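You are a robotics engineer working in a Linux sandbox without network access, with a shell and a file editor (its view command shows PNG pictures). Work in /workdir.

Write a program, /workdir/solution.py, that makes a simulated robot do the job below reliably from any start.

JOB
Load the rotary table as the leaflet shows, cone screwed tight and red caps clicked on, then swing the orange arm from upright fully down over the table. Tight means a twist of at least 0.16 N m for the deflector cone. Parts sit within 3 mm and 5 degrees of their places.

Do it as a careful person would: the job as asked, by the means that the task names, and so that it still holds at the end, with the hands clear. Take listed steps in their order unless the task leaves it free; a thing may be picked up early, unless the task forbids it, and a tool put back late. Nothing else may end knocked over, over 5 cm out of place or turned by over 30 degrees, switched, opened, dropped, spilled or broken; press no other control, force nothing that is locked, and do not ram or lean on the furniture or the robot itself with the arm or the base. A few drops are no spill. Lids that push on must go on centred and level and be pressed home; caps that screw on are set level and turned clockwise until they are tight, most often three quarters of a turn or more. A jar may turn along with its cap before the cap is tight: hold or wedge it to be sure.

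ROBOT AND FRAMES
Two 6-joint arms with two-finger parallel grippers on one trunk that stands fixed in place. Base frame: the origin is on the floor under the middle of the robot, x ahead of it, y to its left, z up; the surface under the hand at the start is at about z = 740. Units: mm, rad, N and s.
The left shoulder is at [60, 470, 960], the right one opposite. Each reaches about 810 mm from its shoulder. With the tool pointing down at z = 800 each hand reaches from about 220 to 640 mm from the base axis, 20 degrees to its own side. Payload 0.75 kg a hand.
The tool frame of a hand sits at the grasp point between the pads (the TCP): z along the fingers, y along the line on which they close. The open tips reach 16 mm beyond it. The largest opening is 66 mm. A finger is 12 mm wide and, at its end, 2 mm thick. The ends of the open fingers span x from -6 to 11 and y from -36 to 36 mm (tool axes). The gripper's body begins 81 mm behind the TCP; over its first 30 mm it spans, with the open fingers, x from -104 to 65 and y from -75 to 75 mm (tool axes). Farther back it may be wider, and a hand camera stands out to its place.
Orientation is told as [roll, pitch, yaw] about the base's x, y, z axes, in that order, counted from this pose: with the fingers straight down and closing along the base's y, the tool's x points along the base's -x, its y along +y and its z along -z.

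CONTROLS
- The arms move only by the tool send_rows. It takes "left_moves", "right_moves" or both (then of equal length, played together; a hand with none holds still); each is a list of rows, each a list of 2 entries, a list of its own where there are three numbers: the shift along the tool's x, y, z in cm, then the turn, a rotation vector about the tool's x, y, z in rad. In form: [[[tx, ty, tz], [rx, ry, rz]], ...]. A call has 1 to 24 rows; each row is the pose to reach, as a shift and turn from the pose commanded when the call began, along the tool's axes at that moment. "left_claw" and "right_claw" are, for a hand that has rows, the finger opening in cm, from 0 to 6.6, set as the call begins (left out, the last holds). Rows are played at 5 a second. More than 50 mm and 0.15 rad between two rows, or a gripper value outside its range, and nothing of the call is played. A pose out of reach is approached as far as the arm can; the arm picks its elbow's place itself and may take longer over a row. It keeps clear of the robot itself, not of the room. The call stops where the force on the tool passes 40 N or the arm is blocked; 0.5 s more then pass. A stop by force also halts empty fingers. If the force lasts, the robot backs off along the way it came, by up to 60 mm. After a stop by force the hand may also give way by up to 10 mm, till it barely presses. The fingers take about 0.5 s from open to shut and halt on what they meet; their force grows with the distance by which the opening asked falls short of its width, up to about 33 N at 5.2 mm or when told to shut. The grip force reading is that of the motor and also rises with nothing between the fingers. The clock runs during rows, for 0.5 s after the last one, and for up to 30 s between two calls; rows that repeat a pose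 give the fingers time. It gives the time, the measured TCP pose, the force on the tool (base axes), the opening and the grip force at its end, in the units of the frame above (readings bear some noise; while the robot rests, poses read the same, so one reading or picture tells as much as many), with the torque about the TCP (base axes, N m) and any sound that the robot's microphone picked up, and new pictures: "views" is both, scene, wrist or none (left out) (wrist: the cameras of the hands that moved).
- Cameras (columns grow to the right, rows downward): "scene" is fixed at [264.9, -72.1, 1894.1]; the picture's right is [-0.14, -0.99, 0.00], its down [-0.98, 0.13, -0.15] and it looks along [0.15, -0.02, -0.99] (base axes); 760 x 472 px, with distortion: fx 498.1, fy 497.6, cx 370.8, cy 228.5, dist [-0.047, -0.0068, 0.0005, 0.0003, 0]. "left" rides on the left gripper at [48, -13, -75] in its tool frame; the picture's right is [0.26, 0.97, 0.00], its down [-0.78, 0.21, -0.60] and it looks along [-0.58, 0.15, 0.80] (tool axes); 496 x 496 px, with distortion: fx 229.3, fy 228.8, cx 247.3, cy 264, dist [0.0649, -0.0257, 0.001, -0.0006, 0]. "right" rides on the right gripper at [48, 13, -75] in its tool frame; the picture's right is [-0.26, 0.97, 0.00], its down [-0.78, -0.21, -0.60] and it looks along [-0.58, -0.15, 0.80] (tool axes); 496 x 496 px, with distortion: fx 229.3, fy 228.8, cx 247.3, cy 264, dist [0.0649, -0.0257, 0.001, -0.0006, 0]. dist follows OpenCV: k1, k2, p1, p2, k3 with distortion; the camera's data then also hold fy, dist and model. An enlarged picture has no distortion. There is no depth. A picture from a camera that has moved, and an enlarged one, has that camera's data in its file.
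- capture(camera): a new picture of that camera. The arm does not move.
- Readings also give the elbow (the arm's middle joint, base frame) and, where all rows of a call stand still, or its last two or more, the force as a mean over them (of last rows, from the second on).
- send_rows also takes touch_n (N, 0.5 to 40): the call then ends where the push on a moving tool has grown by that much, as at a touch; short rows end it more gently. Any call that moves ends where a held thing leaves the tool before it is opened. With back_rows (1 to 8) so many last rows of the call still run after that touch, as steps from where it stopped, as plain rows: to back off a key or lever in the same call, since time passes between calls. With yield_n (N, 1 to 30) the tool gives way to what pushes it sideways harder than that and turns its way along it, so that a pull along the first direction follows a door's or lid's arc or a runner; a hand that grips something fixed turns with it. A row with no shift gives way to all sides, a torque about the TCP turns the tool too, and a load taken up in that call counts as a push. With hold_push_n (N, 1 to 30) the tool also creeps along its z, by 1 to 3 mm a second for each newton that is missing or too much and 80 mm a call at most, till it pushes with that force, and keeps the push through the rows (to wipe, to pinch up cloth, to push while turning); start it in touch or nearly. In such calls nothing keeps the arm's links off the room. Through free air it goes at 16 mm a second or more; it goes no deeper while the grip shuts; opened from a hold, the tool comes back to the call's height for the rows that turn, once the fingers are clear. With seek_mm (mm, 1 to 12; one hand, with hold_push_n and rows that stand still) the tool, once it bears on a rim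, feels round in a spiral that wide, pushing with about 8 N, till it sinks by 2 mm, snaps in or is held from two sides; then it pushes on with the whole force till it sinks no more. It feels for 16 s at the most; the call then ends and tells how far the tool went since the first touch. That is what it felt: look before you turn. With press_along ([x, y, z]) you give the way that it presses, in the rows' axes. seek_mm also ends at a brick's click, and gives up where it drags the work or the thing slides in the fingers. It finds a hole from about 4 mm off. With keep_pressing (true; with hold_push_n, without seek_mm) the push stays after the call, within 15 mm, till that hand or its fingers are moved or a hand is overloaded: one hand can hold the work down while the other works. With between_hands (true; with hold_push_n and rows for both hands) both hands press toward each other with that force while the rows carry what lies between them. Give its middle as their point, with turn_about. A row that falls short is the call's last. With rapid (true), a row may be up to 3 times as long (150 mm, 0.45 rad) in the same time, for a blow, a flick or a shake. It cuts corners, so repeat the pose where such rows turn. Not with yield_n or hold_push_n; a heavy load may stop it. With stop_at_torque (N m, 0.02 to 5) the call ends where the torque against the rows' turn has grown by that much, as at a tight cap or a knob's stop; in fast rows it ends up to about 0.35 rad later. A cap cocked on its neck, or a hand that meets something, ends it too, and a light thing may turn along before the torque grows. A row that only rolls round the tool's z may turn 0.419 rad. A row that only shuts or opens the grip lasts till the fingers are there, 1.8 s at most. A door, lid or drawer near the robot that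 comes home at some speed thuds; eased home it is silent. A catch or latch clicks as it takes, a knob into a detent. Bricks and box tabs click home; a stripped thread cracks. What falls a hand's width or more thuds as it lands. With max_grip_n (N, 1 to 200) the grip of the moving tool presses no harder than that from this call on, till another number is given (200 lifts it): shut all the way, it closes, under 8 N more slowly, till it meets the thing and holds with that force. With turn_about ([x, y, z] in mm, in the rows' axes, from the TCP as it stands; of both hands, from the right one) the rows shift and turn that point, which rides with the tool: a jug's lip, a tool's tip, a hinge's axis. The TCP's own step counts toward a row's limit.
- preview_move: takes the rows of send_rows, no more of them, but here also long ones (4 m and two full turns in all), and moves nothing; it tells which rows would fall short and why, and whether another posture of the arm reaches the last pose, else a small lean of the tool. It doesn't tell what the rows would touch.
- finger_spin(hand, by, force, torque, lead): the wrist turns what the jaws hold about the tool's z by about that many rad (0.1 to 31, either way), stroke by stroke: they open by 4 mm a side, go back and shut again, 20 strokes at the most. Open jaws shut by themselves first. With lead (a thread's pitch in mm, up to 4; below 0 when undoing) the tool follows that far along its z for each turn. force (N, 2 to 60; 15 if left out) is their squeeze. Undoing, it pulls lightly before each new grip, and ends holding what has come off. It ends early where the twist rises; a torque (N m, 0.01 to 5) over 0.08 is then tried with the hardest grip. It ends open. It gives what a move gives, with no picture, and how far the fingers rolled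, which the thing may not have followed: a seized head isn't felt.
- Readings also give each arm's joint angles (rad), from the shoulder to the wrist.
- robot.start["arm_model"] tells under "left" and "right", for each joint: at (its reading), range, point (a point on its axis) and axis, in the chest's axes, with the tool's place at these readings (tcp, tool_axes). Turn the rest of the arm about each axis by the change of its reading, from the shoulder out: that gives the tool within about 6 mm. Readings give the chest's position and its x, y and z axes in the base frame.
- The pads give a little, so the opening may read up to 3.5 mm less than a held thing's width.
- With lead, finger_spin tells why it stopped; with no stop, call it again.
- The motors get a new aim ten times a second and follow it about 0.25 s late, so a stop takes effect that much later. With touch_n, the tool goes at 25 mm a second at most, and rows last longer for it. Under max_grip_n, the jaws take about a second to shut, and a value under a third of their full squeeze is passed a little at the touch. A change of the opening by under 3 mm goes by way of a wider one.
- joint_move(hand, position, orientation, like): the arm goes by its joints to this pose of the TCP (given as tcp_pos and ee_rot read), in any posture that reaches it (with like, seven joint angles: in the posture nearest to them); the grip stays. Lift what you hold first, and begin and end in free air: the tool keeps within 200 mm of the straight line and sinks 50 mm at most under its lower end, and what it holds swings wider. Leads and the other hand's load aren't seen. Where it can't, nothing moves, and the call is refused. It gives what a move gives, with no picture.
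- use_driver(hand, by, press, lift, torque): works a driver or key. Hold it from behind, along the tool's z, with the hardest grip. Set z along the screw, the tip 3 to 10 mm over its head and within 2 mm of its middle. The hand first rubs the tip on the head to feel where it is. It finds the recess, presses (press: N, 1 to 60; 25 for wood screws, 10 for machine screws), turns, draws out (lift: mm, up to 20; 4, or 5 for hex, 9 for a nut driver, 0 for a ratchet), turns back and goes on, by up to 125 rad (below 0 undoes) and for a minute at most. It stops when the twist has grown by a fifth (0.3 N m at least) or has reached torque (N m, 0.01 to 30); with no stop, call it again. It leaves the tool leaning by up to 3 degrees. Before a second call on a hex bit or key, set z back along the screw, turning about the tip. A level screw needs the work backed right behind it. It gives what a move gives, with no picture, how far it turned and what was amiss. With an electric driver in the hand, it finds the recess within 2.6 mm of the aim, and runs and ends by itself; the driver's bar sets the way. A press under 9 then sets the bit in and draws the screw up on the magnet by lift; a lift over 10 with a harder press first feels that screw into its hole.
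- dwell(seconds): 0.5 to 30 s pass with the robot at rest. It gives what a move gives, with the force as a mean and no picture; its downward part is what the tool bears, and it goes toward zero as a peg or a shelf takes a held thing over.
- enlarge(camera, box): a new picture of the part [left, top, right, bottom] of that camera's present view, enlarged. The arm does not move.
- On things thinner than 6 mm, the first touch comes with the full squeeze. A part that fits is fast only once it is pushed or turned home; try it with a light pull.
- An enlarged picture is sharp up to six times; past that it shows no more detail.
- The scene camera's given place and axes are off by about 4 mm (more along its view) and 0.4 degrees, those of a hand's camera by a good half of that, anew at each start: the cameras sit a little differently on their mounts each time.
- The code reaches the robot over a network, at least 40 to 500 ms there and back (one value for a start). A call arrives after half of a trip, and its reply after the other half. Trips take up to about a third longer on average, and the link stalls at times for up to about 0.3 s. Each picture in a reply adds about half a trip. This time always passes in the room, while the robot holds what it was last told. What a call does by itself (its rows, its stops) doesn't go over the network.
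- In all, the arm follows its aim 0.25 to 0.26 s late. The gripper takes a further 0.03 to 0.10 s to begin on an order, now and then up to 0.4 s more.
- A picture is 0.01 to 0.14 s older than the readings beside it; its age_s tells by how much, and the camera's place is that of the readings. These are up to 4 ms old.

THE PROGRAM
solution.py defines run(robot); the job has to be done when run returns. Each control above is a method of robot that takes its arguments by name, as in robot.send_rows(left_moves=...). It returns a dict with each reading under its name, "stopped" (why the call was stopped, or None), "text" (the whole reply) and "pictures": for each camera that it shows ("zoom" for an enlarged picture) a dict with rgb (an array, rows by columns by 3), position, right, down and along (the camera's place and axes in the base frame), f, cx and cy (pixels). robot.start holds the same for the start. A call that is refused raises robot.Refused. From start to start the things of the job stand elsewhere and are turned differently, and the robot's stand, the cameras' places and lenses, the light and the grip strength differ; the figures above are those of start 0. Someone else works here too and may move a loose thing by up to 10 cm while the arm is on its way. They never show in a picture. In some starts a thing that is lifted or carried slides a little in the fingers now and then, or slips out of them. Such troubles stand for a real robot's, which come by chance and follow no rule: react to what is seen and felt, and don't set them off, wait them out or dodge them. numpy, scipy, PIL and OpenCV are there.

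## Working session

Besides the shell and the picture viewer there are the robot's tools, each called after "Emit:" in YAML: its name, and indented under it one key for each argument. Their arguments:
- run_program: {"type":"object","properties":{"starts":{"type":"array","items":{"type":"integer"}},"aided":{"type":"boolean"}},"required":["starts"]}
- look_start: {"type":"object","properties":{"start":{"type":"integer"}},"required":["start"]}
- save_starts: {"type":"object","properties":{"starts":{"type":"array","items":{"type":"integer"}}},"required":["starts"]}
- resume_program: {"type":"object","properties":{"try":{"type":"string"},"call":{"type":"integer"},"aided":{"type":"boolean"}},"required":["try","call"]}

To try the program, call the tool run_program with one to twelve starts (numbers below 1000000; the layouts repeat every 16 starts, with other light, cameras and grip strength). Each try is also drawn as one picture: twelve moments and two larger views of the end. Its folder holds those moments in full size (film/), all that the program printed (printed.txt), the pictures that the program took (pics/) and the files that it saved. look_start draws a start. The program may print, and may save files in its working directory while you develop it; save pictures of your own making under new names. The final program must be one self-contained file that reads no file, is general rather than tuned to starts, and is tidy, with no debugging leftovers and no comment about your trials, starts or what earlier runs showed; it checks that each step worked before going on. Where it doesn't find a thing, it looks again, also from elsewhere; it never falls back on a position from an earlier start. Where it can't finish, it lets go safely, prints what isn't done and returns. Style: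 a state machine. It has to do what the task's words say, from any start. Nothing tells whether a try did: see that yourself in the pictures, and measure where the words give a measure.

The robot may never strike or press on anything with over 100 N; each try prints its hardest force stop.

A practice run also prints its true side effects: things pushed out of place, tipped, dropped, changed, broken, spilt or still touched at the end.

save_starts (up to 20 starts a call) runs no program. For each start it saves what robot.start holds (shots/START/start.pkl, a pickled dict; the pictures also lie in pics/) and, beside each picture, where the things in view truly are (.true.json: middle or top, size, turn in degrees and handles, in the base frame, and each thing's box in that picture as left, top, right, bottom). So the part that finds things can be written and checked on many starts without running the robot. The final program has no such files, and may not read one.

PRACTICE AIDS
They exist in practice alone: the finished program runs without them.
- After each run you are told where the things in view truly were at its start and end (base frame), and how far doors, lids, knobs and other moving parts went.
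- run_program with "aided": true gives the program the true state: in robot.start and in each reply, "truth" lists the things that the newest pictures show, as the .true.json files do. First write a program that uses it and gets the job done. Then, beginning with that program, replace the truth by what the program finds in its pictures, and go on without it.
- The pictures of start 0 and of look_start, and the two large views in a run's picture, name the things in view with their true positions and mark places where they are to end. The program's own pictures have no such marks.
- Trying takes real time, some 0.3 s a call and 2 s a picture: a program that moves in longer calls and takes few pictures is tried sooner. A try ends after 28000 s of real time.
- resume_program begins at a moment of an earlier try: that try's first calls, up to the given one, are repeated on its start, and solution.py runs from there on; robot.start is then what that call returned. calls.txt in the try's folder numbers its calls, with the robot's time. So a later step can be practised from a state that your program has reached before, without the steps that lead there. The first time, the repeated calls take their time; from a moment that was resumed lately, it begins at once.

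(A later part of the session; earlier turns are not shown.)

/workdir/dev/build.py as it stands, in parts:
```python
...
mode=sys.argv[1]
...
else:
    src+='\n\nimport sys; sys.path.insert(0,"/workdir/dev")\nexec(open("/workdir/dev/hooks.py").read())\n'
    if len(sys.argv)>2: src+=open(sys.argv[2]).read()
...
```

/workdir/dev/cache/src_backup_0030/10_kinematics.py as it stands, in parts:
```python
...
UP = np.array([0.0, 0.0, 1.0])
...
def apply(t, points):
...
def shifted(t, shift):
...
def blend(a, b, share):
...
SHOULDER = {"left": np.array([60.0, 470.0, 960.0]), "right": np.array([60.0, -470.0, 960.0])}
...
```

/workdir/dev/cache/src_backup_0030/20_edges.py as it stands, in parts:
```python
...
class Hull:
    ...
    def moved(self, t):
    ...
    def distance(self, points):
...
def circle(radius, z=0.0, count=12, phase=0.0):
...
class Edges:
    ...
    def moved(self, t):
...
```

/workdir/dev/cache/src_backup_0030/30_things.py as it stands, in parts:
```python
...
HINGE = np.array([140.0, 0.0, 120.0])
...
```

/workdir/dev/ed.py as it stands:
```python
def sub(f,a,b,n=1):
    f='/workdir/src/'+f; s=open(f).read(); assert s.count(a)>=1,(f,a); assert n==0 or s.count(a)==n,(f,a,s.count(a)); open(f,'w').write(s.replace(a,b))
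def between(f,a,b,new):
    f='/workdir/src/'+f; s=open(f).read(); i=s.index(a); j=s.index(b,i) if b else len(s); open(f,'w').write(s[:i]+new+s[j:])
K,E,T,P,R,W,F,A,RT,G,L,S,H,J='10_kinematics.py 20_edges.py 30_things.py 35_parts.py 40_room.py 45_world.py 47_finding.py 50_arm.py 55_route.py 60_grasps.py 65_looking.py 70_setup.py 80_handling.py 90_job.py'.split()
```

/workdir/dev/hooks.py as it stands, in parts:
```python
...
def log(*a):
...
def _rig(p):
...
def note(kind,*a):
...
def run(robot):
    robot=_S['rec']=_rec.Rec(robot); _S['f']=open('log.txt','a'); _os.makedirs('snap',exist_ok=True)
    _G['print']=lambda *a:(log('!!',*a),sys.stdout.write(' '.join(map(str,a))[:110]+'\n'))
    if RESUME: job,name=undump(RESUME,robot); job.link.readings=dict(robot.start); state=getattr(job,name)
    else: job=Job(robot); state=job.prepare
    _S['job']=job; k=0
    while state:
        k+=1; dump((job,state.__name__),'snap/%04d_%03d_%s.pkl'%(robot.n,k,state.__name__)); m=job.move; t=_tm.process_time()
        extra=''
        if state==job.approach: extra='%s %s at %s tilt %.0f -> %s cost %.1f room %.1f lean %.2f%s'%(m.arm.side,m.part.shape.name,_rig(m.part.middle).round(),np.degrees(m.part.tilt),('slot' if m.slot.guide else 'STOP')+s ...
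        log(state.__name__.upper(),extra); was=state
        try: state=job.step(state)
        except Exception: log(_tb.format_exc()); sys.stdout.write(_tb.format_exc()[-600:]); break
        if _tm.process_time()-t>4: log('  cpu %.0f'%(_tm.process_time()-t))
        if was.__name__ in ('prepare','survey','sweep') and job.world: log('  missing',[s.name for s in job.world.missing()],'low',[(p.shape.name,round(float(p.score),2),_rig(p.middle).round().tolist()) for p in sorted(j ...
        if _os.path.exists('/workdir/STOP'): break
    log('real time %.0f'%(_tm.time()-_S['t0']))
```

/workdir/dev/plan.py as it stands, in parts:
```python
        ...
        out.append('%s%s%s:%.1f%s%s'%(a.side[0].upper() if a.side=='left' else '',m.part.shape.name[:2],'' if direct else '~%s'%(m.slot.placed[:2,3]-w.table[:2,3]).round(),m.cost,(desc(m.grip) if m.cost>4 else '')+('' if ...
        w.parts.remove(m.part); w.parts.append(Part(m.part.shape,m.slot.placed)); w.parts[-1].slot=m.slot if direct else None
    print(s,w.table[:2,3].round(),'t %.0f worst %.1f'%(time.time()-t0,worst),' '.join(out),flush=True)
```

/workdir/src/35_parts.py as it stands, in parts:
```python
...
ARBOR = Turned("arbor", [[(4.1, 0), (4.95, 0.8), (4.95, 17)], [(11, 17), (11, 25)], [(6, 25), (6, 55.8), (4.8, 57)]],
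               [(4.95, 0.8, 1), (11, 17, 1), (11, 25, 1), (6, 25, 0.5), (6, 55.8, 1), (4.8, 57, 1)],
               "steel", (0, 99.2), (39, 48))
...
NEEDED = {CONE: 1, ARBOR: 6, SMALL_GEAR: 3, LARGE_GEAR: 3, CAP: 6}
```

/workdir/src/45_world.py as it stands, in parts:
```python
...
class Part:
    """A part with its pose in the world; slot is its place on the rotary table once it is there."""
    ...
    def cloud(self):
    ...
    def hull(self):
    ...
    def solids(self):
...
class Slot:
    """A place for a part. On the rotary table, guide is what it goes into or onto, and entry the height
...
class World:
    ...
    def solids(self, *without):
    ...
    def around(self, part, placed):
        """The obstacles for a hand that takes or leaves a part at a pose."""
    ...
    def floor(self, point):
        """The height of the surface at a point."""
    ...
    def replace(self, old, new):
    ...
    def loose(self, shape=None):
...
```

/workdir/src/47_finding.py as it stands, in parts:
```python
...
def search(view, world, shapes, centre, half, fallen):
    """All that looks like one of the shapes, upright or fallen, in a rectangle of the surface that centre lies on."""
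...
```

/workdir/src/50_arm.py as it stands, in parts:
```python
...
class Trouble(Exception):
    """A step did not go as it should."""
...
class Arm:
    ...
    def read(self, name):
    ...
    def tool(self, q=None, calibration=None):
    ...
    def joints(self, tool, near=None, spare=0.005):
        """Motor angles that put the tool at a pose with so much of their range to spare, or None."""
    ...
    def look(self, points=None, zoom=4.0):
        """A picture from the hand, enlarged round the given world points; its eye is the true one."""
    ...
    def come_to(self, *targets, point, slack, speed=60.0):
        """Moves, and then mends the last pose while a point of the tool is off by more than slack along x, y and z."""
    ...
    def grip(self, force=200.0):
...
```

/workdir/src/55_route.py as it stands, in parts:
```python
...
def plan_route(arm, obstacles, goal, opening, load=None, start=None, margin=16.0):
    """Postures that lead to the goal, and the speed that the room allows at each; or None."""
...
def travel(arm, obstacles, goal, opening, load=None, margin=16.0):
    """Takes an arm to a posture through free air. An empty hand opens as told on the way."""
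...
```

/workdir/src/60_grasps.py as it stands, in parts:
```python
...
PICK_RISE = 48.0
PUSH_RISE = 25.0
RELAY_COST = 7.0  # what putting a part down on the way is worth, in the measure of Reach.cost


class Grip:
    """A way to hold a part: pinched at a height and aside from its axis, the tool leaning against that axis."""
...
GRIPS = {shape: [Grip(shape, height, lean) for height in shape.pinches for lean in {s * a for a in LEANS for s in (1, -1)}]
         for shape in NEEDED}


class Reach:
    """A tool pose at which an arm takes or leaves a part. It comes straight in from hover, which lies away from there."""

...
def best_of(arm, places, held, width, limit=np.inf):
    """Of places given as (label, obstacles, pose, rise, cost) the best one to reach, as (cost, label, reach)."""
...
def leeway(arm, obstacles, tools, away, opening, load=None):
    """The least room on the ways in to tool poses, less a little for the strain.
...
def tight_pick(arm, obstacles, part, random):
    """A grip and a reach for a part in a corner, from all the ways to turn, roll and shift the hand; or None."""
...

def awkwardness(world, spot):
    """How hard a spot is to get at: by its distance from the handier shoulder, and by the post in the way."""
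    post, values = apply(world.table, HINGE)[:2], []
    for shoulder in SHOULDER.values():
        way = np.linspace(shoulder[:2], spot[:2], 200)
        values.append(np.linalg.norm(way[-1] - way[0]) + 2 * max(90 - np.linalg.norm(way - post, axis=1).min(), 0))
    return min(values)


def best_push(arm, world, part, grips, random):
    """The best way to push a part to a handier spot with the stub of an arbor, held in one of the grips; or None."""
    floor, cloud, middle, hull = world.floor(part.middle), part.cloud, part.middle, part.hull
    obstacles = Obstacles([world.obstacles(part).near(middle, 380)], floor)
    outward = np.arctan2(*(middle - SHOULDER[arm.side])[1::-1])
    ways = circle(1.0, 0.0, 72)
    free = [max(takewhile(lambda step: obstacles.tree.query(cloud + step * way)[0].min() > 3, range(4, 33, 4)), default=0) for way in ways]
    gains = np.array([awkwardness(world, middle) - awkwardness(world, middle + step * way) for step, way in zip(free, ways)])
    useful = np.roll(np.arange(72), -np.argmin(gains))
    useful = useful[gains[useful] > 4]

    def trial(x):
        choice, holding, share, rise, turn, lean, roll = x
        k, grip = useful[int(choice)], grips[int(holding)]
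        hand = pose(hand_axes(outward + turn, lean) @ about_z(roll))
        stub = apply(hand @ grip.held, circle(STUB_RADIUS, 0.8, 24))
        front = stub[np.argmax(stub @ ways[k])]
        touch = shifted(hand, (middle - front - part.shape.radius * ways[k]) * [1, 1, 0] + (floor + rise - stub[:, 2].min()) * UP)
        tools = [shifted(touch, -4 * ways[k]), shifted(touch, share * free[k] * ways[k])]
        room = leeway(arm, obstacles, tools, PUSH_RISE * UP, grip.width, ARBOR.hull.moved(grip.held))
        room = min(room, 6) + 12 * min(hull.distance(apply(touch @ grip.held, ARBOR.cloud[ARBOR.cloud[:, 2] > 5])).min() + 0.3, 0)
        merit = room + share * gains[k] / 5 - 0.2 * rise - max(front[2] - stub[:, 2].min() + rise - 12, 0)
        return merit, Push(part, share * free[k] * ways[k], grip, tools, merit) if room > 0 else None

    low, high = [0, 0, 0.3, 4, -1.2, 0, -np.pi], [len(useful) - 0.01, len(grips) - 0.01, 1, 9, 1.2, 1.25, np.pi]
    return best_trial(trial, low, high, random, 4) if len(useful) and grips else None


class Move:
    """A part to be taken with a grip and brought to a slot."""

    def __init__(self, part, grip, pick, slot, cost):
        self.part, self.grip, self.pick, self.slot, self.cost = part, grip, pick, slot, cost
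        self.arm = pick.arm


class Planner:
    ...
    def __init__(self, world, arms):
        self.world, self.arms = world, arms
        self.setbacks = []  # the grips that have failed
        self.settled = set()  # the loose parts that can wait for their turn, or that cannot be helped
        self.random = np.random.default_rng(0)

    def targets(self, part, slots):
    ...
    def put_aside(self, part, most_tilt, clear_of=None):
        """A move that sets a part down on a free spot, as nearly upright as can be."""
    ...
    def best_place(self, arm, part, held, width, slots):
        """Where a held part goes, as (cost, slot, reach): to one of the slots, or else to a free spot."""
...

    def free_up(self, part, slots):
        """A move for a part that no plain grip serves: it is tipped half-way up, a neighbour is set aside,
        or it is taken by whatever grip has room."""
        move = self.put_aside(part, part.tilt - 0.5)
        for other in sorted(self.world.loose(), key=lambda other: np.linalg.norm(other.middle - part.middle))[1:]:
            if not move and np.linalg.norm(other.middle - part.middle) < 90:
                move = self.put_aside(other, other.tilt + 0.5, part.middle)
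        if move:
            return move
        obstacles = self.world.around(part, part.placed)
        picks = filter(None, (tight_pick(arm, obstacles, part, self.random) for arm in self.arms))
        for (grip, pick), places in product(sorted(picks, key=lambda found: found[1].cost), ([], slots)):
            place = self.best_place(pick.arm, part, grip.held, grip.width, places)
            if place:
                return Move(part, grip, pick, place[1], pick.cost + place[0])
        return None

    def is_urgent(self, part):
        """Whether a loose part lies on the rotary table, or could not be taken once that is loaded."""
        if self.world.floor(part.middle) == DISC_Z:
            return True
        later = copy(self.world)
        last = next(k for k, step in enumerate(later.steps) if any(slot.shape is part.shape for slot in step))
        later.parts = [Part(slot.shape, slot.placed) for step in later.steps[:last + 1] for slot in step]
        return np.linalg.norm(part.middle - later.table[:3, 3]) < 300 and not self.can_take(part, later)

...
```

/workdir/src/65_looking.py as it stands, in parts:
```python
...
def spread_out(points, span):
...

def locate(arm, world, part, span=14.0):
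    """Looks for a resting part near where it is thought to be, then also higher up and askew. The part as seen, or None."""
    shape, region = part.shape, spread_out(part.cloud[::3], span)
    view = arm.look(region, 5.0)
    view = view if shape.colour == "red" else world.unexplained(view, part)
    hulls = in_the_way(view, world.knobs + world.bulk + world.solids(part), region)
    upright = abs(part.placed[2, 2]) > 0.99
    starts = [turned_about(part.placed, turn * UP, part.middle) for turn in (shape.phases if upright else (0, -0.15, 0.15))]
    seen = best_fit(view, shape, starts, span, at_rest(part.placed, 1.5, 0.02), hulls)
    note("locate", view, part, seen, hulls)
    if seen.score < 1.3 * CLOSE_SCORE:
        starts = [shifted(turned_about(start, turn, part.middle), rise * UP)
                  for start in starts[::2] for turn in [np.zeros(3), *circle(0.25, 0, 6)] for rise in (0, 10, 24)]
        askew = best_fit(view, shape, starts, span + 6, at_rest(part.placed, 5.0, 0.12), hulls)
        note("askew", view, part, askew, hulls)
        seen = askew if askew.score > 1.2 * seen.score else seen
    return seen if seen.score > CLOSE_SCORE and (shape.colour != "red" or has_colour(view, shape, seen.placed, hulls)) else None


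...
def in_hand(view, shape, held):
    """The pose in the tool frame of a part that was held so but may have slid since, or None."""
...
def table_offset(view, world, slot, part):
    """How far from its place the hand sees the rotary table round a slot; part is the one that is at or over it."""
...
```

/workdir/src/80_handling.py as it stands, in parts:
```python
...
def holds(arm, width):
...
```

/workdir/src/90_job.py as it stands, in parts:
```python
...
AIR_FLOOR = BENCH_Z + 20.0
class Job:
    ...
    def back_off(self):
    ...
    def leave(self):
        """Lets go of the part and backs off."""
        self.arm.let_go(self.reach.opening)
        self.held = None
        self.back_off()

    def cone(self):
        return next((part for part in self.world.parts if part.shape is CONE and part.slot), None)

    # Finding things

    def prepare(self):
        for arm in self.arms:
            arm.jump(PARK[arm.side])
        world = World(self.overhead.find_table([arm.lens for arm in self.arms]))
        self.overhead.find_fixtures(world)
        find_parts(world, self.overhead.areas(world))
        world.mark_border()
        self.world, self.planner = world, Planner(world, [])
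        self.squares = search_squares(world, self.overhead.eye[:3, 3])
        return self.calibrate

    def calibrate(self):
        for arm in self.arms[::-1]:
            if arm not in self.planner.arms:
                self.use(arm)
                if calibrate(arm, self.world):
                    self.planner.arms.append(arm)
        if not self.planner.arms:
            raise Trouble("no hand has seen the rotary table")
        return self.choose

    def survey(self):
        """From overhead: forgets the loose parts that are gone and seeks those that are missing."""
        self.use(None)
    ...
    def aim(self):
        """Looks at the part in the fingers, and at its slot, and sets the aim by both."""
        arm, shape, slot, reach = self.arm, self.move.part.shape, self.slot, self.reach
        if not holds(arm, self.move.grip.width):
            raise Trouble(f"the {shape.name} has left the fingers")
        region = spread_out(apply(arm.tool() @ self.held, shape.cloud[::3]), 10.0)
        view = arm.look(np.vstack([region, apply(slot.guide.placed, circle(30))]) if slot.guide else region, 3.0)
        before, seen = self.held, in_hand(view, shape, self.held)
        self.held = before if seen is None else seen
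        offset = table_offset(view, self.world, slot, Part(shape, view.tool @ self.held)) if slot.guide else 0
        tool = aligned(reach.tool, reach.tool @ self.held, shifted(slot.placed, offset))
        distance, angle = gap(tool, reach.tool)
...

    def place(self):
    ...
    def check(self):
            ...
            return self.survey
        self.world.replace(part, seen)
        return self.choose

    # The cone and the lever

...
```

```bash
cd /workdir/dev && python3 - <<'E'
from ed import *
sub(G,'''        room = min(room, 6) + 12 * min(hull.distance(apply(touch @ grip.held, ARBOR.cloud[ARBOR.cloud[:, 2] > 5])).min() + 0.3, 0)
''','''        stick = touch @ grip.held
        collar_gap = hull.distance(apply(stick, ARBOR.cloud[ARBOR.cloud[:, 2] > 16])).min()
        room = min(room, 6) + 6 * min(collar_gap - 0.5, 0) - 60 * max(stick[:3, 2] @ ways[k], 0)
''')
E
export OMP_NUM_THREADS=1 OPENBLAS_NUM_THREADS=1; nohup python3 -u t34.py 9 "(200,70)" 1 > /tmp/b.txt 2>&1 &
cd /workdir/dev; export OMP_NUM_THREADS=1 OPENBLAS_NUM_THREADS=1; timeout 500 python3 -u t34.py 0 "(153,74)" 0; cat /tmp/b.txt
```

```text
at [153.01  74.01 -38.19] awk 777 can take False
  push right merit 14.3 [-10.92  30.01   0.  ] l-0.20 [ 0.66  1.04  0.86 -0.53  0.79 -1.13] stub 749.0 axis [-0.5  -0.18  0.85] room [6.3, 8.5] 65s
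  none left 22s
at [142.09 104.02 -38.19] awk 727 can take False
  push right merit 9.4 [-15.03   5.47   0.  ] l0.80 [ 0.7   1.2   0.61 -0.7   0.77  1.32] stub 744.0 axis [-0.03 -0.19  0.98] room [9.3, 16.3] 67s
  push left merit 7.4 [-13.53 -13.53   0.  ] l-0.20 [-0.7   1.21  0.73 -0.03  0.23  1.6 ] stub 749.0 axis [-0.48  0.68  0.56] room [8.9, 6.4] 36s
at [127.05 109.5  -38.19] awk 706 can take False
  none right 0s
  none left 0s
at [127.05 109.5  -38.19] awk 706 can take False
  none right 0s
  none left 0s
at [127.05 109.5  -38.19] awk 706 can take False
  none right 0s
  none left 0s
at [127.05 109.5  -38.19] awk 706 can take False
  none right 0s
  none left 0s
at [127.05 109.5  -38.19] awk 706 can take False
  none right 0s
  none left 0s
at [127.05 109.5  -38.19] awk 706 can take False
  none right 0s
  none left 0s
at [199.98  70.   -38.11] awk 788 can take False
  push right merit 4.5 [4.21 9.03 0.  ] l-0.00 [ 0.83  1.12  0.83 -0.93  0.85  1.29] stub 750.0 axis [-0.75  0.08  0.66] room [5.7, 5.8] 44s
  push left merit 6.6 [11.8 25.3  0. ] l-0.40 [-0.72  1.22  0.74 -0.56  0.26 -0.92] stub 748.0 axis [-0.78  0.35  0.52] room [6.5, 9.6] 48s
at [211.78  95.3  -38.11] awk 780 can take False
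  push right merit 2.9 [4.56 9.78 0.  ] l0.20 [ 0.77  1.12  0.79 -0.68  0.67 -0.31] stub 750.0 axis [-0.68  0.07  0.73] room [4.1, 4.3] 37s
  push left merit 7.7 [ 8.25 30.77  0.  ] l-0.40 [-0.76  1.22  0.71  0.3   0.32 -1.58] stub 748.0 axis [-0.87  0.19  0.46] room [8.2, 20.5] 46s
at [220.03 126.07 -38.11] awk 768 can take False
```

```bash
cd /workdir/dev && cat /tmp/b.txt | tail -12; python3 - <<'E'
from ed import *
sub(G,'''class Move:
    """A part to be taken with a grip and brought to a slot."""

    def __init__(self, part, grip, pick, slot, cost):
        self.part, self.grip, self.pick, self.slot, self.cost = part, grip, pick, slot, cost
''','''class Move:
    """A part to be taken with a grip and brought to a slot; on the way it may serve for a push."""

    def __init__(self, part, grip, pick, slot, cost, push=None):
        self.part, self.grip, self.pick, self.slot, self.cost, self.push = part, grip, pick, slot, cost, push
''')
sub(G,'''         for shape in NEEDED}


class Reach''','''         for shape in NEEDED}
STICK_GRIPS = [Grip(ARBOR, 52.0, lean) for lean in np.linspace(-1.2, 1.2, 13)]


class Reach''')
between(G,'    def free_up(','    def is_urgent',
'''    def push_out(self, part):
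        """A move that borrows an arbor to push a part out of its corner, and puts the arbor back."""
        sources = [(arbor, self.world.around(arbor, arbor.placed), arbor.placed, PICK_RISE, 0.0)
                   for arbor in self.world.loose(ARBOR) if arbor is not part and arbor.tilt < 0.2]
        moves = []
        for arm in self.arms if self.pushes < MOST_PUSHES else []:
            picks = {grip: pick for grip in STICK_GRIPS if (pick := best_of(arm, sources, grip.held, grip.width))}
            if push := best_push(arm, self.world, part, list(picks), self.random):
                _, arbor, pick = picks[push.grip]
                moves.append(Move(arbor, push.grip, pick, Slot(ARBOR, arbor.placed), -push.merit, push))
        self.pushes += 1
        return min(moves, key=lambda move: move.cost, default=None)

    def free_up(self, part, slots):
        """A move for a part that no plain grip serves: it is tipped half-way up, a neighbour is set aside,
        it is taken by whatever grip has room, or it is pushed to where there is more."""
        move = self.put_aside(part, part.tilt - 0.5)
        for other in sorted(self.world.loose(), key=lambda other: np.linalg.norm(other.middle - part.middle))[1:]:
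            if not move and np.linalg.norm(other.middle - part.middle) < 90:
                move = self.put_aside(other, other.tilt + 0.5, part.middle)
        if move:
            return move
        obstacles = self.world.around(part, part.placed)
        picks = sorted(filter(None, (tight_pick(arm, obstacles, part, self.random) for arm in self.arms)), key=lambda found: found[1].cost)
        move = next((Move(part, grip, pick, place[1], pick.cost) for (grip, pick), places in product(picks, ([], slots))
                     if (place := self.best_place(pick.arm, part, grip.held, grip.width, places))), None)
        return move if move and move.cost < 1.0 else self.push_out(part) or move

''')
sub(G,'        self.random = np.random.default_rng(0)\n','        self.pushes = 0\n        self.random = np.random.default_rng(0)\n')
sub(G,'PUSH_RISE = 25.0\n','PUSH_RISE = 25.0\nMOST_PUSHES = 14\n')
sub(L,'''def locate(arm, world, part, span=14.0):
    """Looks for a resting part near where it is thought to be, then also higher up and askew. The part as seen, or None."""
    shape, region = part.shape, spread_out(part.cloud[::3], span)
''','''def locate(arm, world, part, in_hand=(), span=14.0):
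    """Looks for a resting part near where it is thought to be, then also higher up and askew. The part as seen, or None."""
    shape, region = part.shape, spread_out(part.cloud[::3], span)
''')
sub(L,'def locate(arm, world, part, in_hand=(), span=14.0):','def locate(arm, world, part, carried=(), span=14.0):')
sub(L,'world.knobs + world.bulk + world.solids(part), region)','[*world.knobs, *world.bulk, *world.solids(part), *carried], region)')
sub(J,'''        self.back_off()
        return self.carry

    def carry(self):''','''        self.back_off()
        return self.push if self.move.push else self.carry

    def push(self):
        """Pushes a part with the arbor that is held, aiming by a look at both. After that the part has to be found anew."""
        arm, world, push, width = self.arm, self.world, self.move.push, self.move.grip.width
        obstacles, lift = world.obstacles(self.move.part, floor=AIR_FLOOR), PUSH_RISE * UP
        travel(arm, obstacles, arm.joints(shifted(push.tools[0], lift)), width, ARBOR.hull.moved(self.held))
        self.look_at_held()
        seen = locate(arm, world, push.part, Part(ARBOR, arm.tool() @ self.held).solids) or push.part
        error = (seen.middle - push.part.middle) * [1, 1, 0] + (push.tools[0] @ (push.grip.held - self.held))[:3, 3]
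        world.parts.remove(push.part)
        obstacles = world.obstacles(self.move.part, floor=world.floor(seen.middle))
        for share in (1.0, 0.7, 0.4, 0.0):
            start, end = (shifted(tool, share * error) for tool in push.tools)
            room = leeway(arm, obstacles, (start, end), lift, width, ARBOR.hull.moved(self.held))
            note("push", error, share, room, push.shift)
            if room > -0.5 and (1 - share) * np.linalg.norm(error) < 4:
                self.way_out = shifted(start, lift)
                arm.come_to(self.way_out, shifted(start, 0.5 * lift), point=self.held[:3, 3], slack=np.array([1.5, 1.5, 6.0]))
                arm.come_to(start, point=self.held[:3, 3], slack=2.0, speed=40.0)
                note("at", (arm.tool() @ self.held - start @ self.held)[:3, 3])
                self.way_out = shifted(blend(start, end, 0.8), lift)
                arm.move(end, speed=20.0, rest=1)
                note("at", (arm.tool() @ self.held - end @ self.held)[:3, 3])
                self.back_off()
                break
        return self.carry

    def carry(self):''')
between(J,'''        if not holds(arm, self.move.grip.width):
            raise Trouble(f"the {shape.name} has left''','        offset = table_offset(view, self.world, slot, Part(shape, view.tool',
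'''        view = self.look_at_held(apply(slot.guide.placed, circle(30)) if slot.guide else ())
''')
sub(J,'''    def cone(self):''','''    def look_at_held(self, points=()):
        """Sees that the part is still in the fingers, and how. The picture also shows the points."""
        arm, shape = self.arm, self.move.part.shape
        if not holds(arm, self.move.grip.width):
            raise Trouble(f"the {shape.name} has left the fingers")
        view = arm.look(np.vstack([spread_out(apply(arm.tool() @ self.held, shape.cloud[::3]), 10.0), *points]), 3.0)
        seen = in_hand(view, shape, self.held)
        self.held = self.held if seen is None else seen
        return view

    def cone(self):''')
sub(J,'''        self.world.replace(part, seen)
        return self.choose

    # The cone''','''        self.world.replace(part, seen)
        return self.survey if self.move.push else self.choose

    # The cone''')
s=open('plan.py').read()
s=s.replace("        w.parts.remove(m.part);","""        if m.push:
            q=m.push.part; out[-1]='PUSH %s %s %s by %s merit %.1f %s'%(a.side,q.shape.name,(q.middle-w.table[:3,3])[:2].round(),m.push.shift[:2].round(),m.push.merit,fl); print(out[-1],flush=True)
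            if plan_route(a,w.obstacles(m.part,floor=760),a.joints(shifted(m.push.tools[0],25*UP)),12,ARBOR.hull.moved(m.grip.held),start=m.pick.hover) is None: print('no route')
            w.replace(q,Part(q.shape,shifted(q.placed,m.push.shift)))
        w.parts.remove(m.part);""")
open('plan.py','w').write(s)
s=open('hooks.py').read()
s=s.replace("' TIGHT')","(' PUSH %s %s by %s'%(m.push.part.shape.name,_rig(m.push.part.middle).round(),m.push.shift.round()) if m.push else ' TIGHT'))")
open('hooks.py','w').write(s)
E
sed -n '/def aim/,/def place/p' ../src/90_job.py; pkill -f t34.py
export OMP_NUM_THREADS=1 OPENBLAS_NUM_THREADS=1; nohup python3 -u plan.py 9 10 15 > /tmp/b.txt 2>&1 &
cd /workdir; python3 dev/build.py dev
```

```text
at [199.98  70.   -38.11] awk 788 can take False
  push right merit 4.5 [4.21 9.03 0.  ] l-0.00 [ 0.83  1.12  0.83 -0.93  0.85  1.29] stub 750.0 axis [-0.75  0.08  0.66] room [5.7, 5.8] 44s
  push left merit 6.6 [11.8 25.3  0. ] l-0.40 [-0.72  1.22  0.74 -0.56  0.26 -0.92] stub 748.0 axis [-0.78  0.35  0.52] room [6.5, 9.6] 48s
at [211.78  95.3  -38.11] awk 780 can take False
  push right merit 2.9 [4.56 9.78 0.  ] l0.20 [ 0.77  1.12  0.79 -0.68  0.67 -0.31] stub 750.0 axis [-0.68  0.07  0.73] room [4.1, 4.3] 37s
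  push left merit 7.7 [ 8.25 30.77  0.  ] l-0.40 [-0.76  1.22  0.71  0.3   0.32 -1.58] stub 748.0 axis [-0.87  0.19  0.46] room [8.2, 20.5] 46s
at [220.03 126.07 -38.11] awk 768 can take False
  push right merit 0.9 [4.44 9.51 0.  ] l0.40 [ 0.74  1.13  0.8  -0.55  0.42 -0.31] stub 750.0 axis [-0.65  0.04  0.76] room [2.2, 4.0] 31s
  push left merit 8.9 [-30.15  -8.08   0.  ] l0.60 [-0.62  1.21  0.69  0.22  0.36 -1.5 ] stub 747.0 axis [-0.19  0.73  0.66] room [18.8, 21.9] 30s
at [189.87 117.99 -38.11] awk 749 can take False
    def aim(self):
        """Looks at the part in the fingers, and at its slot, and sets the aim by both."""
        arm, shape, slot, reach = self.arm, self.move.part.shape, self.slot, self.reach
        view = self.look_at_held(apply(slot.guide.placed, circle(30)) if slot.guide else ())
        offset = table_offset(view, self.world, slot, Part(shape, view.tool @ self.held)) if slot.guide else 0
        tool = aligned(reach.tool, reach.tool @ self.held, shifted(slot.placed, offset))
        distance, angle = gap(tool, reach.tool)
        if angle > 0.12 or distance > 9 or arm.joints(tool) is None:
            self.moves += 1
            return self.carry if self.moves <= MOST_MOVES else self.give_up
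        self.reach = Reach(arm, tool, reach.away, reach.opening, reach.room, reach.cost)
        return self.place

    def place(self):
2658 lines
```

Emit:
run_program:
  starts: [0]

```text
start 0: the program ran to its end; ended at 1173 s after 629 calls; force stops 0; side effects: none; picture: runs/024_start0/film.png
truly, at the start (base frame, mm): arbor middle [354.0, 44.0, 768.0], turned -14.0 degrees; large gear middle [695.0, -500.0, 748.0], turned -118.0 degrees; arbor middle [328.0, -18.0, 768.0], turned 71.0 degrees; small gear middle [385.0, -637.0, 748.0], turned -23.0 degrees; arbor middle [339.0, -181.0, 768.0], turned 46.0 degrees; large gear middle [722.0, -254.0, 748.0], turned -57.0 degrees; arbor middle [576.0, 112.0, 772.0], turned 161.0 degrees; small gear middle [346.0, -510.0, 748.0], turned -12.0 degrees; arbor middle [466.0, -32.0, 768.0], turned -35.0 degrees; large gear middle [342.0, -357.0, 748.0], turned -127.0 degrees; arbor middle [361.0, 147.0, 750.0], turned 39.0 degrees; small gear middle [363.0, -235.0, 748.0], turned -128.0 degrees; mask cap middle [434.0, 243.0, 750.0], turned 149.0 degrees; mask cap middle [519.0, 161.0, 750.0], turned 11.0 degrees; mask cap middle [532.0, -19.0, 750.0], turned -173.0 degrees; mask cap middle [658.0, -97.0, 750.0], turned 24.0 degrees
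truly, at the end (base frame, mm): large gear middle [572.0, -131.0, 822.0], turned -83.0 degrees; small gear middle [572.0, -209.0, 822.0], turned -143.0 degrees; arbor middle [438.0, -209.0, 817.0], turned 29.0 degrees; large gear middle [438.0, -131.0, 822.0], turned -161.0 degrees; small gear middle [505.0, -92.0, 822.0], turned -104.0 degrees; arbor middle [573.0, -209.0, 817.0], turned -122.0 degrees; large gear middle [505.0, -247.0, 822.0], turned -113.0 degrees; small gear middle [438.0, -209.0, 822.0], turned -111.0 degrees; mask cap middle [505.0, -92.0, 841.0], turned 119.0 degrees; mask cap middle [572.0, -131.0, 841.0], turned -108.0 degrees; mask cap middle [573.0, -209.0, 841.0], turned -59.0 degrees; mask cap middle [438.0, -209.0, 841.0], turned -166.0 degrees; mask cap middle [438.0, -130.0, 841.0], turned 97.0 degrees; mask cap middle [505.0, -248.0, 841.0], turned -77.0 degrees; deflector cone middle [505.0, -170.0, 817.0], turned -60.0 degrees
approach: the cap is not where it was seen
place: the cap did not go home
The table is loaded and the orange arm is down.
```

```bash
cd /workdir; cat /tmp/b.txt; grep -v ' there ' runs/024_start0/log.txt | sed -n '/PUSH/,$p' | head -75 | cut -c1-190; grep -B22 -A14 'not go home' runs/024_start0/log.txt | cut -c1-150
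```

```text
PUSH left cap [150.  64.] by [-20.  -2.] merit 12.5 
PUSH right cap [130.  63.] by [-3.  2.] merit 3.3 
PUSH left cap [200.  70.] by [13. 29.] merit 6.8 
PUSH left cap [213.  99.] by [ 8. 30.] merit 7.6 
PUSH left cap [221. 130.] by [-31.  -6.] merit 9.1 
9 [ 451. -121.] t 603 worst 147.5 PUSH left cap [150.  64.] by [-20.  -2.] merit 12.5  PUSH right cap [130.  63.] by [-3.  2.] merit 3.3  ca~[ -10. -230.]:3.9T-2.3 PUSH left cap [200.  70.] by [13. 29.] merit 6.8  PUSH left cap [213.  99.] by [ 8. 30.] merit 7.6  PUSH left cap [221. 130.] by [-31.  -6.] merit 9.1  Lca~[-150.   10.]:-9.8T10.3 co:1.5 ar:0.3 Lar:2.6 Lar:2.8 Lar:4.1l0.85 Lar:4.3l0.70 ar:8.7l0.85 sm:0.4 la:0.9 sm:2.2 sm:1.7 la:5.4l-0.00 la:5.7l0.30 ca:0.8 ca:1.1 ca:1.7 Lca:4.0 Lca:5.4l0.85 Lca~[-150.   70.]:13.6l0.30 ca:3.1
10 [ 462. -165.] t 31 worst 16.0 Lca~[ 70. 230.]:16.2l0.85 ar~[ -10. -230.]:-10.7T11.8 co:0.3 ar:0.0 ar:0.5 ar:1.3 ar:2.8 Lar:3.5 Lar:4.9l1.20 sm:0.4 la:0.9 sm:1.0 sm:1.5 la:1.7 la:2.1 ca:0.7 Lca:5.1l0.70 Lca:5.2l0.55 ca:7.1l0.70 Lca:9.5l1.00 Lca~[-150.   90.]:11.0l0.30 ca:3.1
15 [ 456. -322.] t 53 worst 16.9 sm~[ -50. -270.]:-4.7T5.4 co:3.0 ar:0.0 ar:0.4 ar:1.3 ar:4.5l-0.55 ar:5.5l0.70 ca~[-150.  130.]:4.2l0.70 ar~[ 50. 230.]:-5.0T6.1 ar~[ -70. -330.]:16.8l1.80 ar:2.8 la:0.0 sm:0.4 la:0.5 sm:0.8 la:1.8 sm:3.1 ca:0.7 ca:1.1 ca:3.2 ca:3.2 ca:5.8l0.70 Lca~[-50. 370.]:12.0l0.55 ca:2.1
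[42 97] APPROACH right arbor at [-178.  151.  -19.] tilt 0 -> STOP[-178.  152.  -48.] cost -18.1 room 18.4 lean 1.00 PUSH cap [153.  74. -38.] by [-24.  20.   0.]
[50 138]   locate arbor score 0.33 at [-179.3  152.1  -19.6] moved [-1.27  0.62 -0.18] turn 0.6 tilt 0.3 zoom 3.5
[50 138] PICK 
[52 142]   at [0.84 0.43 0.35]
[54 146] PUSH 
[61 156]   in hand arbor score 0.38 at [168.2  62.9   9.5] moved [-0.16  0.28 -0.22] turn 0.3 tilt 3.3 zoom 2.8
[62 156]   locate cap score 0.47 at [153.2  74.3 -37.2] moved [0.3  0.37 0.93] turn 0.0 tilt 0.1 zoom 3.1
[62 156]   push [1.86 0.07 0.15] 1.0 5.68 [-24.35  20.43   0.  ]
[64 160]   at [ 0.08 -0.72 -0.96]
[65 163]   at [-0.01 -2.02 -1.67]
[66 164] CARRY 
[77 179] AIM 
[78 179]   in hand arbor score 0.30 at [-179.8  149.7   18.4] moved [ 0.08  0.07 -0.  ] turn 0.3 tilt 0.4 zoom 2.9
[78 179] PLACE 
[83 187] CHECK 
[84 187]   locate arbor score 0.32 at [-178.5  151.4  -19.4] moved [-0.54  0.    0.03] turn 0.5 tilt 0.3 zoom 3.0
[84 187] SURVEY 
[101 198]   missing [] low [('arbor', 0.21, [-146.0, 313.0, -38.0]), ('arbor', 0.32, [-179.0, 151.0, -19.0]), ('arbor', 0.4, [70.0, 282.0, -16.0])]
[101 198] CHOOSE 
[101 198]   cpu 17
[101 198] APPROACH right cap at [125.  95. -38.] tilt 0 -> STOP[ -10. -230.  -44.] cost 0.3 room 1.0 lean 0.58 TIGHT
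[103 228]   locate cap score 0.39 at [125.4  95.2 -37.3] moved [-0.08  0.49  0.88] turn 0.3 tilt 0.3 zoom 4.5
[103 228] PICK 
[108 235]   at [-0.06 -3.51 -1.26]
[110 238] CARRY 
[112 247] AIM 
[113 247]   in hand cap score 0.46 at [ -10.4 -230.9    7.6] moved [-2.41  0.91 -1.48] turn 2.8 tilt 2.6 zoom 3.0
[113 247] PLACE 
[118 256] CHECK 
[119 256]   locate cap score 0.62 at [ -10.8 -229.5  -33. ] moved [-0.77  0.52  0.97] turn 2.1 tilt 2.1 zoom 4.8
[119 256] CHOOSE 
[119 256] APPROACH right cone at [ 254. -165.  -31.] tilt 0 -> slot[ 0.  0. 15.] cost 5.4 room 10.7 lean 0.70
[122 263]   locate cone score 0.50 at [ 256.2 -164.7  -30.7] moved [1.74 0.48 0.46] turn 1.5 tilt 1.3 zoom 3.0
[122 263] PICK 
[124 267]   at [0.58 0.48 0.05]
[126 271] CARRY 
[128 280] AIM 
[129 280]   in hand cone score 0.40 at [-0.4 -0.5 69.8] moved [-0.33  0.02  0.65] turn 0.4 tilt 0.9 zoom 1.9
[129 280]   offset [-0.41  0.29  0.19] share 0.67 n 213
[129 280] PLACE 
[130 282]   halt [-0.73 -1.02  9.01] [0. 0. 0.]
[131 284]   off [-0.52  1.14  0.09] [-0.8, 1.3, 3.4] 34.4
[133 286]   off [-0.3   1.3  -0.17] [2.7, 2.1, 11.9] 34.4
[136 291] CHECK 
[137 291]   offset [-0.48  0.29  0.09] share 0.91 n 118
[137 291]   on slot cone score 0.50 at [-0.7  0.8 32.4] moved [-0.18  0.51  0.07] turn 0.4 tilt 0.4 zoom 2.5
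[137 291] CHOOSE 
[137 291] SCREW 
[142 301]   at [-0.9  -0.77 -0.37]
[145 311]   twist 0.09 0.02 False [ 506.81 -167.25  823.26] [7.8, 5.5, 4.4]
[146 316]   twist 2.6 0.02 False [ 505.28 -169.03  822.61] [3.0, 1.1, 6.9]
[151 324]   at [ 0.04 -0.55  0.56]
[154 333]   twist 0.1 0.0 False [ 506.91 -167.67  821.07] [4.0, 1.6, 3.1]
[155 338]   twist 2.6 0.04 False [ 505.49 -168.75  820.32] [1.2, 0.9, 5.4]
[163 350]   at [-1.01 -0.28 -0.77]
[166 360]   twist 0.08 0.02 False [ 506.28 -168.02  822.23] [5.9, 4.1, 4.4]
[167 364]   twist 2.6 0.03 False [ 505.78 -168.31  821.75] [2.4, 0.7, 5.7]
[172 373]   at [ 0.55  0.35 -0.18]
[175 382]   twist 0.1 0.06 False [ 505.27 -168.6   819.59] [-0.2, -1.3, 8.8]
[176 384]   twist 0.72 -0.28 True [ 505.69 -168.2   819.58] [1.1, 0.9, -0.4]
[177 386]   twist 0.72 0.11 False [ 505.79 -168.22  819.55] [1.7, 0.8, 0.7]
[178 387]   twist 0.75 0.26 False [ 505.68 -168.14  819.54] [0.8, 0.0, 0.2]
[179 388]   twist 0.79 0.32 False [ 505.57 -167.87  819.62] [0.3, -0.5, -1.6]
[180 389]   twist 0.83 0.35 False [ 505.58 -167.93  819.55] [0.2, -1.0, 0.2]
[184 394]   offset [-0.25  0.25  0.03] share 0.97 n 18
[184 394]   on slot cone score 0.39 at [ 0.1  0.1 28.7] moved [ 0.08  0.11 -3.52] turn 0.7 tilt 0.7 zoom 4.5
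[184 394] CHOOSE 
[184 394] APPROACH right arbor at [-179.  151.  -19.] tilt 0 -> slot[  0. -78.   1.] cost 0.2 room 40.0 lean -0.00
[187 399]   locate arbor score 0.39 at [-178.5  150.6  -19.6] moved [ 0.   -0.84 -0.29] turn 0.1 tilt 0.1 zoom 5.0
[187 399] PICK 
[190 405]   at [-0.2   0.56  0.11]
[192 408] CARRY 
[193 412] AIM 
[194 412]   in hand arbor score 0.29 at [  2.9 -77.7  70.3] moved [-1.56  0.25  0.15] turn 0.5 tilt 0.8 zoom 3.0
[194 412]   in hand arbor score 0.29 at [  2.9 -77.7  70.3] moved [-1.56  0.25  0.15] turn 0.5 tilt 0.8 zoom 3.0
[499 925]   askew cap score 0.02 at [-42.4 365.5 -28. ] moved [15.92 -4.21 10.12] turn 15.5 tilt 15.5 zoom 4.4
[499 925] !! approach: the cap is not where it was seen
[499 925] SURVEY 
[510 930]   there cap [532.59 -16.83 749.82] 0.65 True
[510 930]   there cap [519.41 163.16 749.89] 0.62 True
[510 930]   missing [] low [('cap', 0.6, [13.0, 331.0, -38.0]), ('cap', 0.61, [2.0, 378.0, -38.0]), ('cap', 0.65, [26.0, 151.0, -38.0])]
[510 930] CHOOSE 
[510 930] APPROACH left cap at [  2. 378. -38.] tilt 0 -> slot[-68.  39.  43.] cost 7.3 room 8.6 lean 1.00
[519 950]   locate cap score 0.58 at [  1.5 377.6 -36. ] moved [-0.67 -0.09  2.1 ] turn 0.3 tilt 0.4 zoom 3.4
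[519 950] PICK 
[521 954]   at [ 0.81 -0.1   1.16]
[523 958] CARRY 
[536 975] AIM 
[537 975]   in hand cap score 0.31 at [-68.3  40.1  94.3] moved [ 1.52 -0.44 -1.61] turn 0.3 tilt 0.5 zoom 2.0
[537 975]   offset [-0.48 -0.15 -0.45] share 0.76 n 179
[537 975] PLACE 
[538 977]   halt [ 0.5   0.1  20.71] [0. 0. 0.]
[539 979]   off [ 1.65 -0.12 16.05] [0.4, 0.4, 9.4] 19.8
[540 980]   halt [ 0.48 -0.07 17.9 ] [-0.5  0.   0. ]
[541 982]   off [ 0.91 -0.61 15.8 ] [-1.3, 4.7, 8.8] 19.8
[544 986]   halt [-0.76 -0.28 20.47] [-0.5  0.5  0. ]
[545 988]   off [-0.89 -0.68 13.94] [-0.8, -1.0, 7.3] 19.8
[545 988] !! place: the cap did not go home
[546 990] AIM 
[547 990]   in hand cap score 0.30 at [-66.3  38.6  94.9] moved [ 0.1  -0.02 -0.11] turn 2.2 tilt 1.7 zoom 2.0
[547 990]   offset [-0.46  0.07 -0.61] share 0.80 n 178
[547 990] PLACE 
[548 992]   halt [-1.21  1.02 18.95] [-0.5  1.   0. ]
[549 995]   off [-2.81  1.8   5.96] [-0.1, -1.5, 0.9] 19.8
[551 997]   off [-4.72  3.68  0.7 ] [4.9, -5.5, 23.1] 20.1
[554 1002] CHECK 
[555 1002]   offset [-0.28  0.07 -0.31] share 0.88 n 60
[555 1002]   on slot cap score 0.50 at [-68.   39.   52.7] moved [-0.02  0.23 -0.03] turn 0.0 tilt 0.0 zoom 2.6
[555 1002] CHOOSE 
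[555 1002]   cpu 11
[555 1002] APPROACH right cap at [ 26. 151. -38.] tilt 0 -> slot[ 68. -39.  43.] cost 13.6 room 2.9 lean 0.85
[559 1027]   locate cap score 0.58 at [ 25.7 151.8 -37.3] moved [-0.73  0.75  0.87] turn 0.7 tilt 0.6 zoom 3.8
```

```bash
cd /workdir/dev && python3 - <<'E'
from ed import *
between(G,'def awkwardness(','def best_push',
'''def awkwardness(world, obstacles, spot):
    """How hard a spot is to get at: by its distance from the handier shoulder, the post in the way, and what is next to it."""
    post, values = apply(world.table, HINGE)[:2], []
    for shoulder in SHOULDER.values():
        way = np.linspace(shoulder[:2], spot[:2], 200)
        values.append(np.linalg.norm(way[-1] - way[0]) + 2 * max(90 - np.linalg.norm(way - post, axis=1).min(), 0))
    return min(values) + 1.5 * max(28 - obstacles.tree.query(spot)[0], 0)


''')
sub(G,'''    gains = np.array([awkwardness(world, middle) - awkwardness(world, middle + step * way) for step, way in zip(free, ways)])
''','''    after = [awkwardness(world, obstacles, middle + step * way) for step, way in zip(free, ways)]
    gains = awkwardness(world, obstacles, middle) - np.array(after)
''')
E
cat > pecks.py <<'E'
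import sys,re,glob,collections
import numpy as np
rows=[]
for d in sys.argv[1:]:
    cur=None
    for l in open(d+'/log.txt'):
        m=re.search(r'APPROACH (\w+) (.*?) at .*-> (slot|STOP)\[(.*?)\].*lean (\S+)',l)
        if m: cur=dict(d=d[5:],side=m[1],part=m[2],kind=m[3],slot=m[4],lean=float(m[5]),n=0,last=None,call=l.split()[0][1:]); rows.append(cur)
        if cur and ' halt ' in l: cur['n']+=1
        m=re.search(r' off \[(.*?)\]',l)
        if cur and m: cur['last']=np.array(m[1].split(),float)
        if 'SCREW' in l or 'SWING' in l: cur=None
rows=[r for r in rows if r['n']]
for k in sorted({(r['part'],r['side']) for r in rows}):
    R=[r for r in rows if (r['part'],r['side'])==k]
    print(k,len(R),dict(sorted(collections.Counter(r['n'] for r in R).items())),'end off rms %.1f'%np.sqrt(np.mean([(r['last'][:2]**2).sum() for r in R])))
for r in rows:
    if r['n']>2 or np.linalg.norm(r['last'][:2])>3.2: print(r)
E
cd ..; python3 dev/pecks.py runs/020_* runs/021_start3 runs/023_* runs/024_*; export OMP_NUM_THREADS=1 OPENBLAS_NUM_THREADS=1; cd dev; nohup python3 -u plan.py 9 0 > /tmp/b.txt 2>&1 &
cd /workdir; python3 dev/build.py dev
```

```text
('arbor', 'left') 3 {1: 2, 2: 1} end off rms 1.7
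('arbor', 'right') 39 {1: 38, 2: 1} end off rms 0.8
('cap', 'left') 2 {2: 1, 4: 1} end off rms 5.2
('cap', 'right') 40 {1: 34, 2: 4, 3: 2} end off rms 2.8
('cone', 'right') 7 {1: 7} end off rms 0.8
('large gear', 'right') 21 {1: 21} end off rms 0.8
('small gear', 'right') 21 {1: 20, 2: 1} end off rms 0.6
{'d': '021_start3', 'side': 'right', 'part': 'cap', 'kind': 'slot', 'slot': ' 67. -39.  43.', 'lean': 0.55, 'n': 1, 'last': array([ 0.31, -5.43, -4.36]), 'call': '393'}
{'d': '021_start3', 'side': 'right', 'part': 'cap', 'kind': 'slot', 'slot': '68. 39. 43.', 'lean': 0.3, 'n': 3, 'last': array([-1.41, -0.57, -0.2 ]), 'call': '410'}
{'d': '021_start3', 'side': 'right', 'part': 'cap', 'kind': 'slot', 'slot': '-67.  39.  43.', 'lean': 0.7, 'n': 2, 'last': array([-0.49,  3.92, -5.68]), 'call': '435'}
{'d': '023_start1', 'side': 'right', 'part': 'cap', 'kind': 'slot', 'slot': ' 68. -39.  43.', 'lean': 0.7, 'n': 1, 'last': array([ 1.54, -5.49, -6.34]), 'call': '464'}
{'d': '023_start14', 'side': 'right', 'part': 'cap', 'kind': 'slot', 'slot': ' 68. -39.  43.', 'lean': 0.55, 'n': 1, 'last': array([-0.62, -3.86, -2.  ]), 'call': '470'}
{'d': '023_start14', 'side': 'right', 'part': 'cap', 'kind': 'slot', 'slot': '68. 39. 43.', 'lean': 0.7, 'n': 1, 'last': array([-5.41,  4.22, -3.75]), 'call': '487'}
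{'d': '023_start5', 'side': 'right', 'part': 'cap', 'kind': 'slot', 'slot': '68. 39. 43.', 'lean': 0.55, 'n': 2, 'last': array([-5.26,  3.7 , -7.19]), 'call': '509'}
{'d': '023_start6', 'side': 'right', 'part': 'cap', 'kind': 'slot', 'slot': '-68. -39.  43.', 'lean': 0.7, 'n': 1, 'last': array([ 3.35, -1.29, -3.37]), 'call': '433'}
{'d': '024_start0', 'side': 'left', 'part': 'cap', 'kind': 'slot', 'slot': '-68.  39.  43.', 'lean': 0.85, 'n': 2, 'last': array([-2.16,  3.59,  0.77]), 'call': '457'}
{'d': '024_start0', 'side': 'left', 'part': 'cap', 'kind': 'slot', 'slot': '-68.  39.  43.', 'lean': 1.0, 'n': 4, 'last': array([-4.72,  3.68,  0.7 ]), 'call': '510'}
{'d': '024_start0', 'side': 'right', 'part': 'cap', 'kind': 'slot', 'slot': ' 68. -39.  43.', 'lean': 0.85, 'n': 3, 'last': array([ 0.83, -8.03, -4.17]), 'call': '555'}
2659 lines
```

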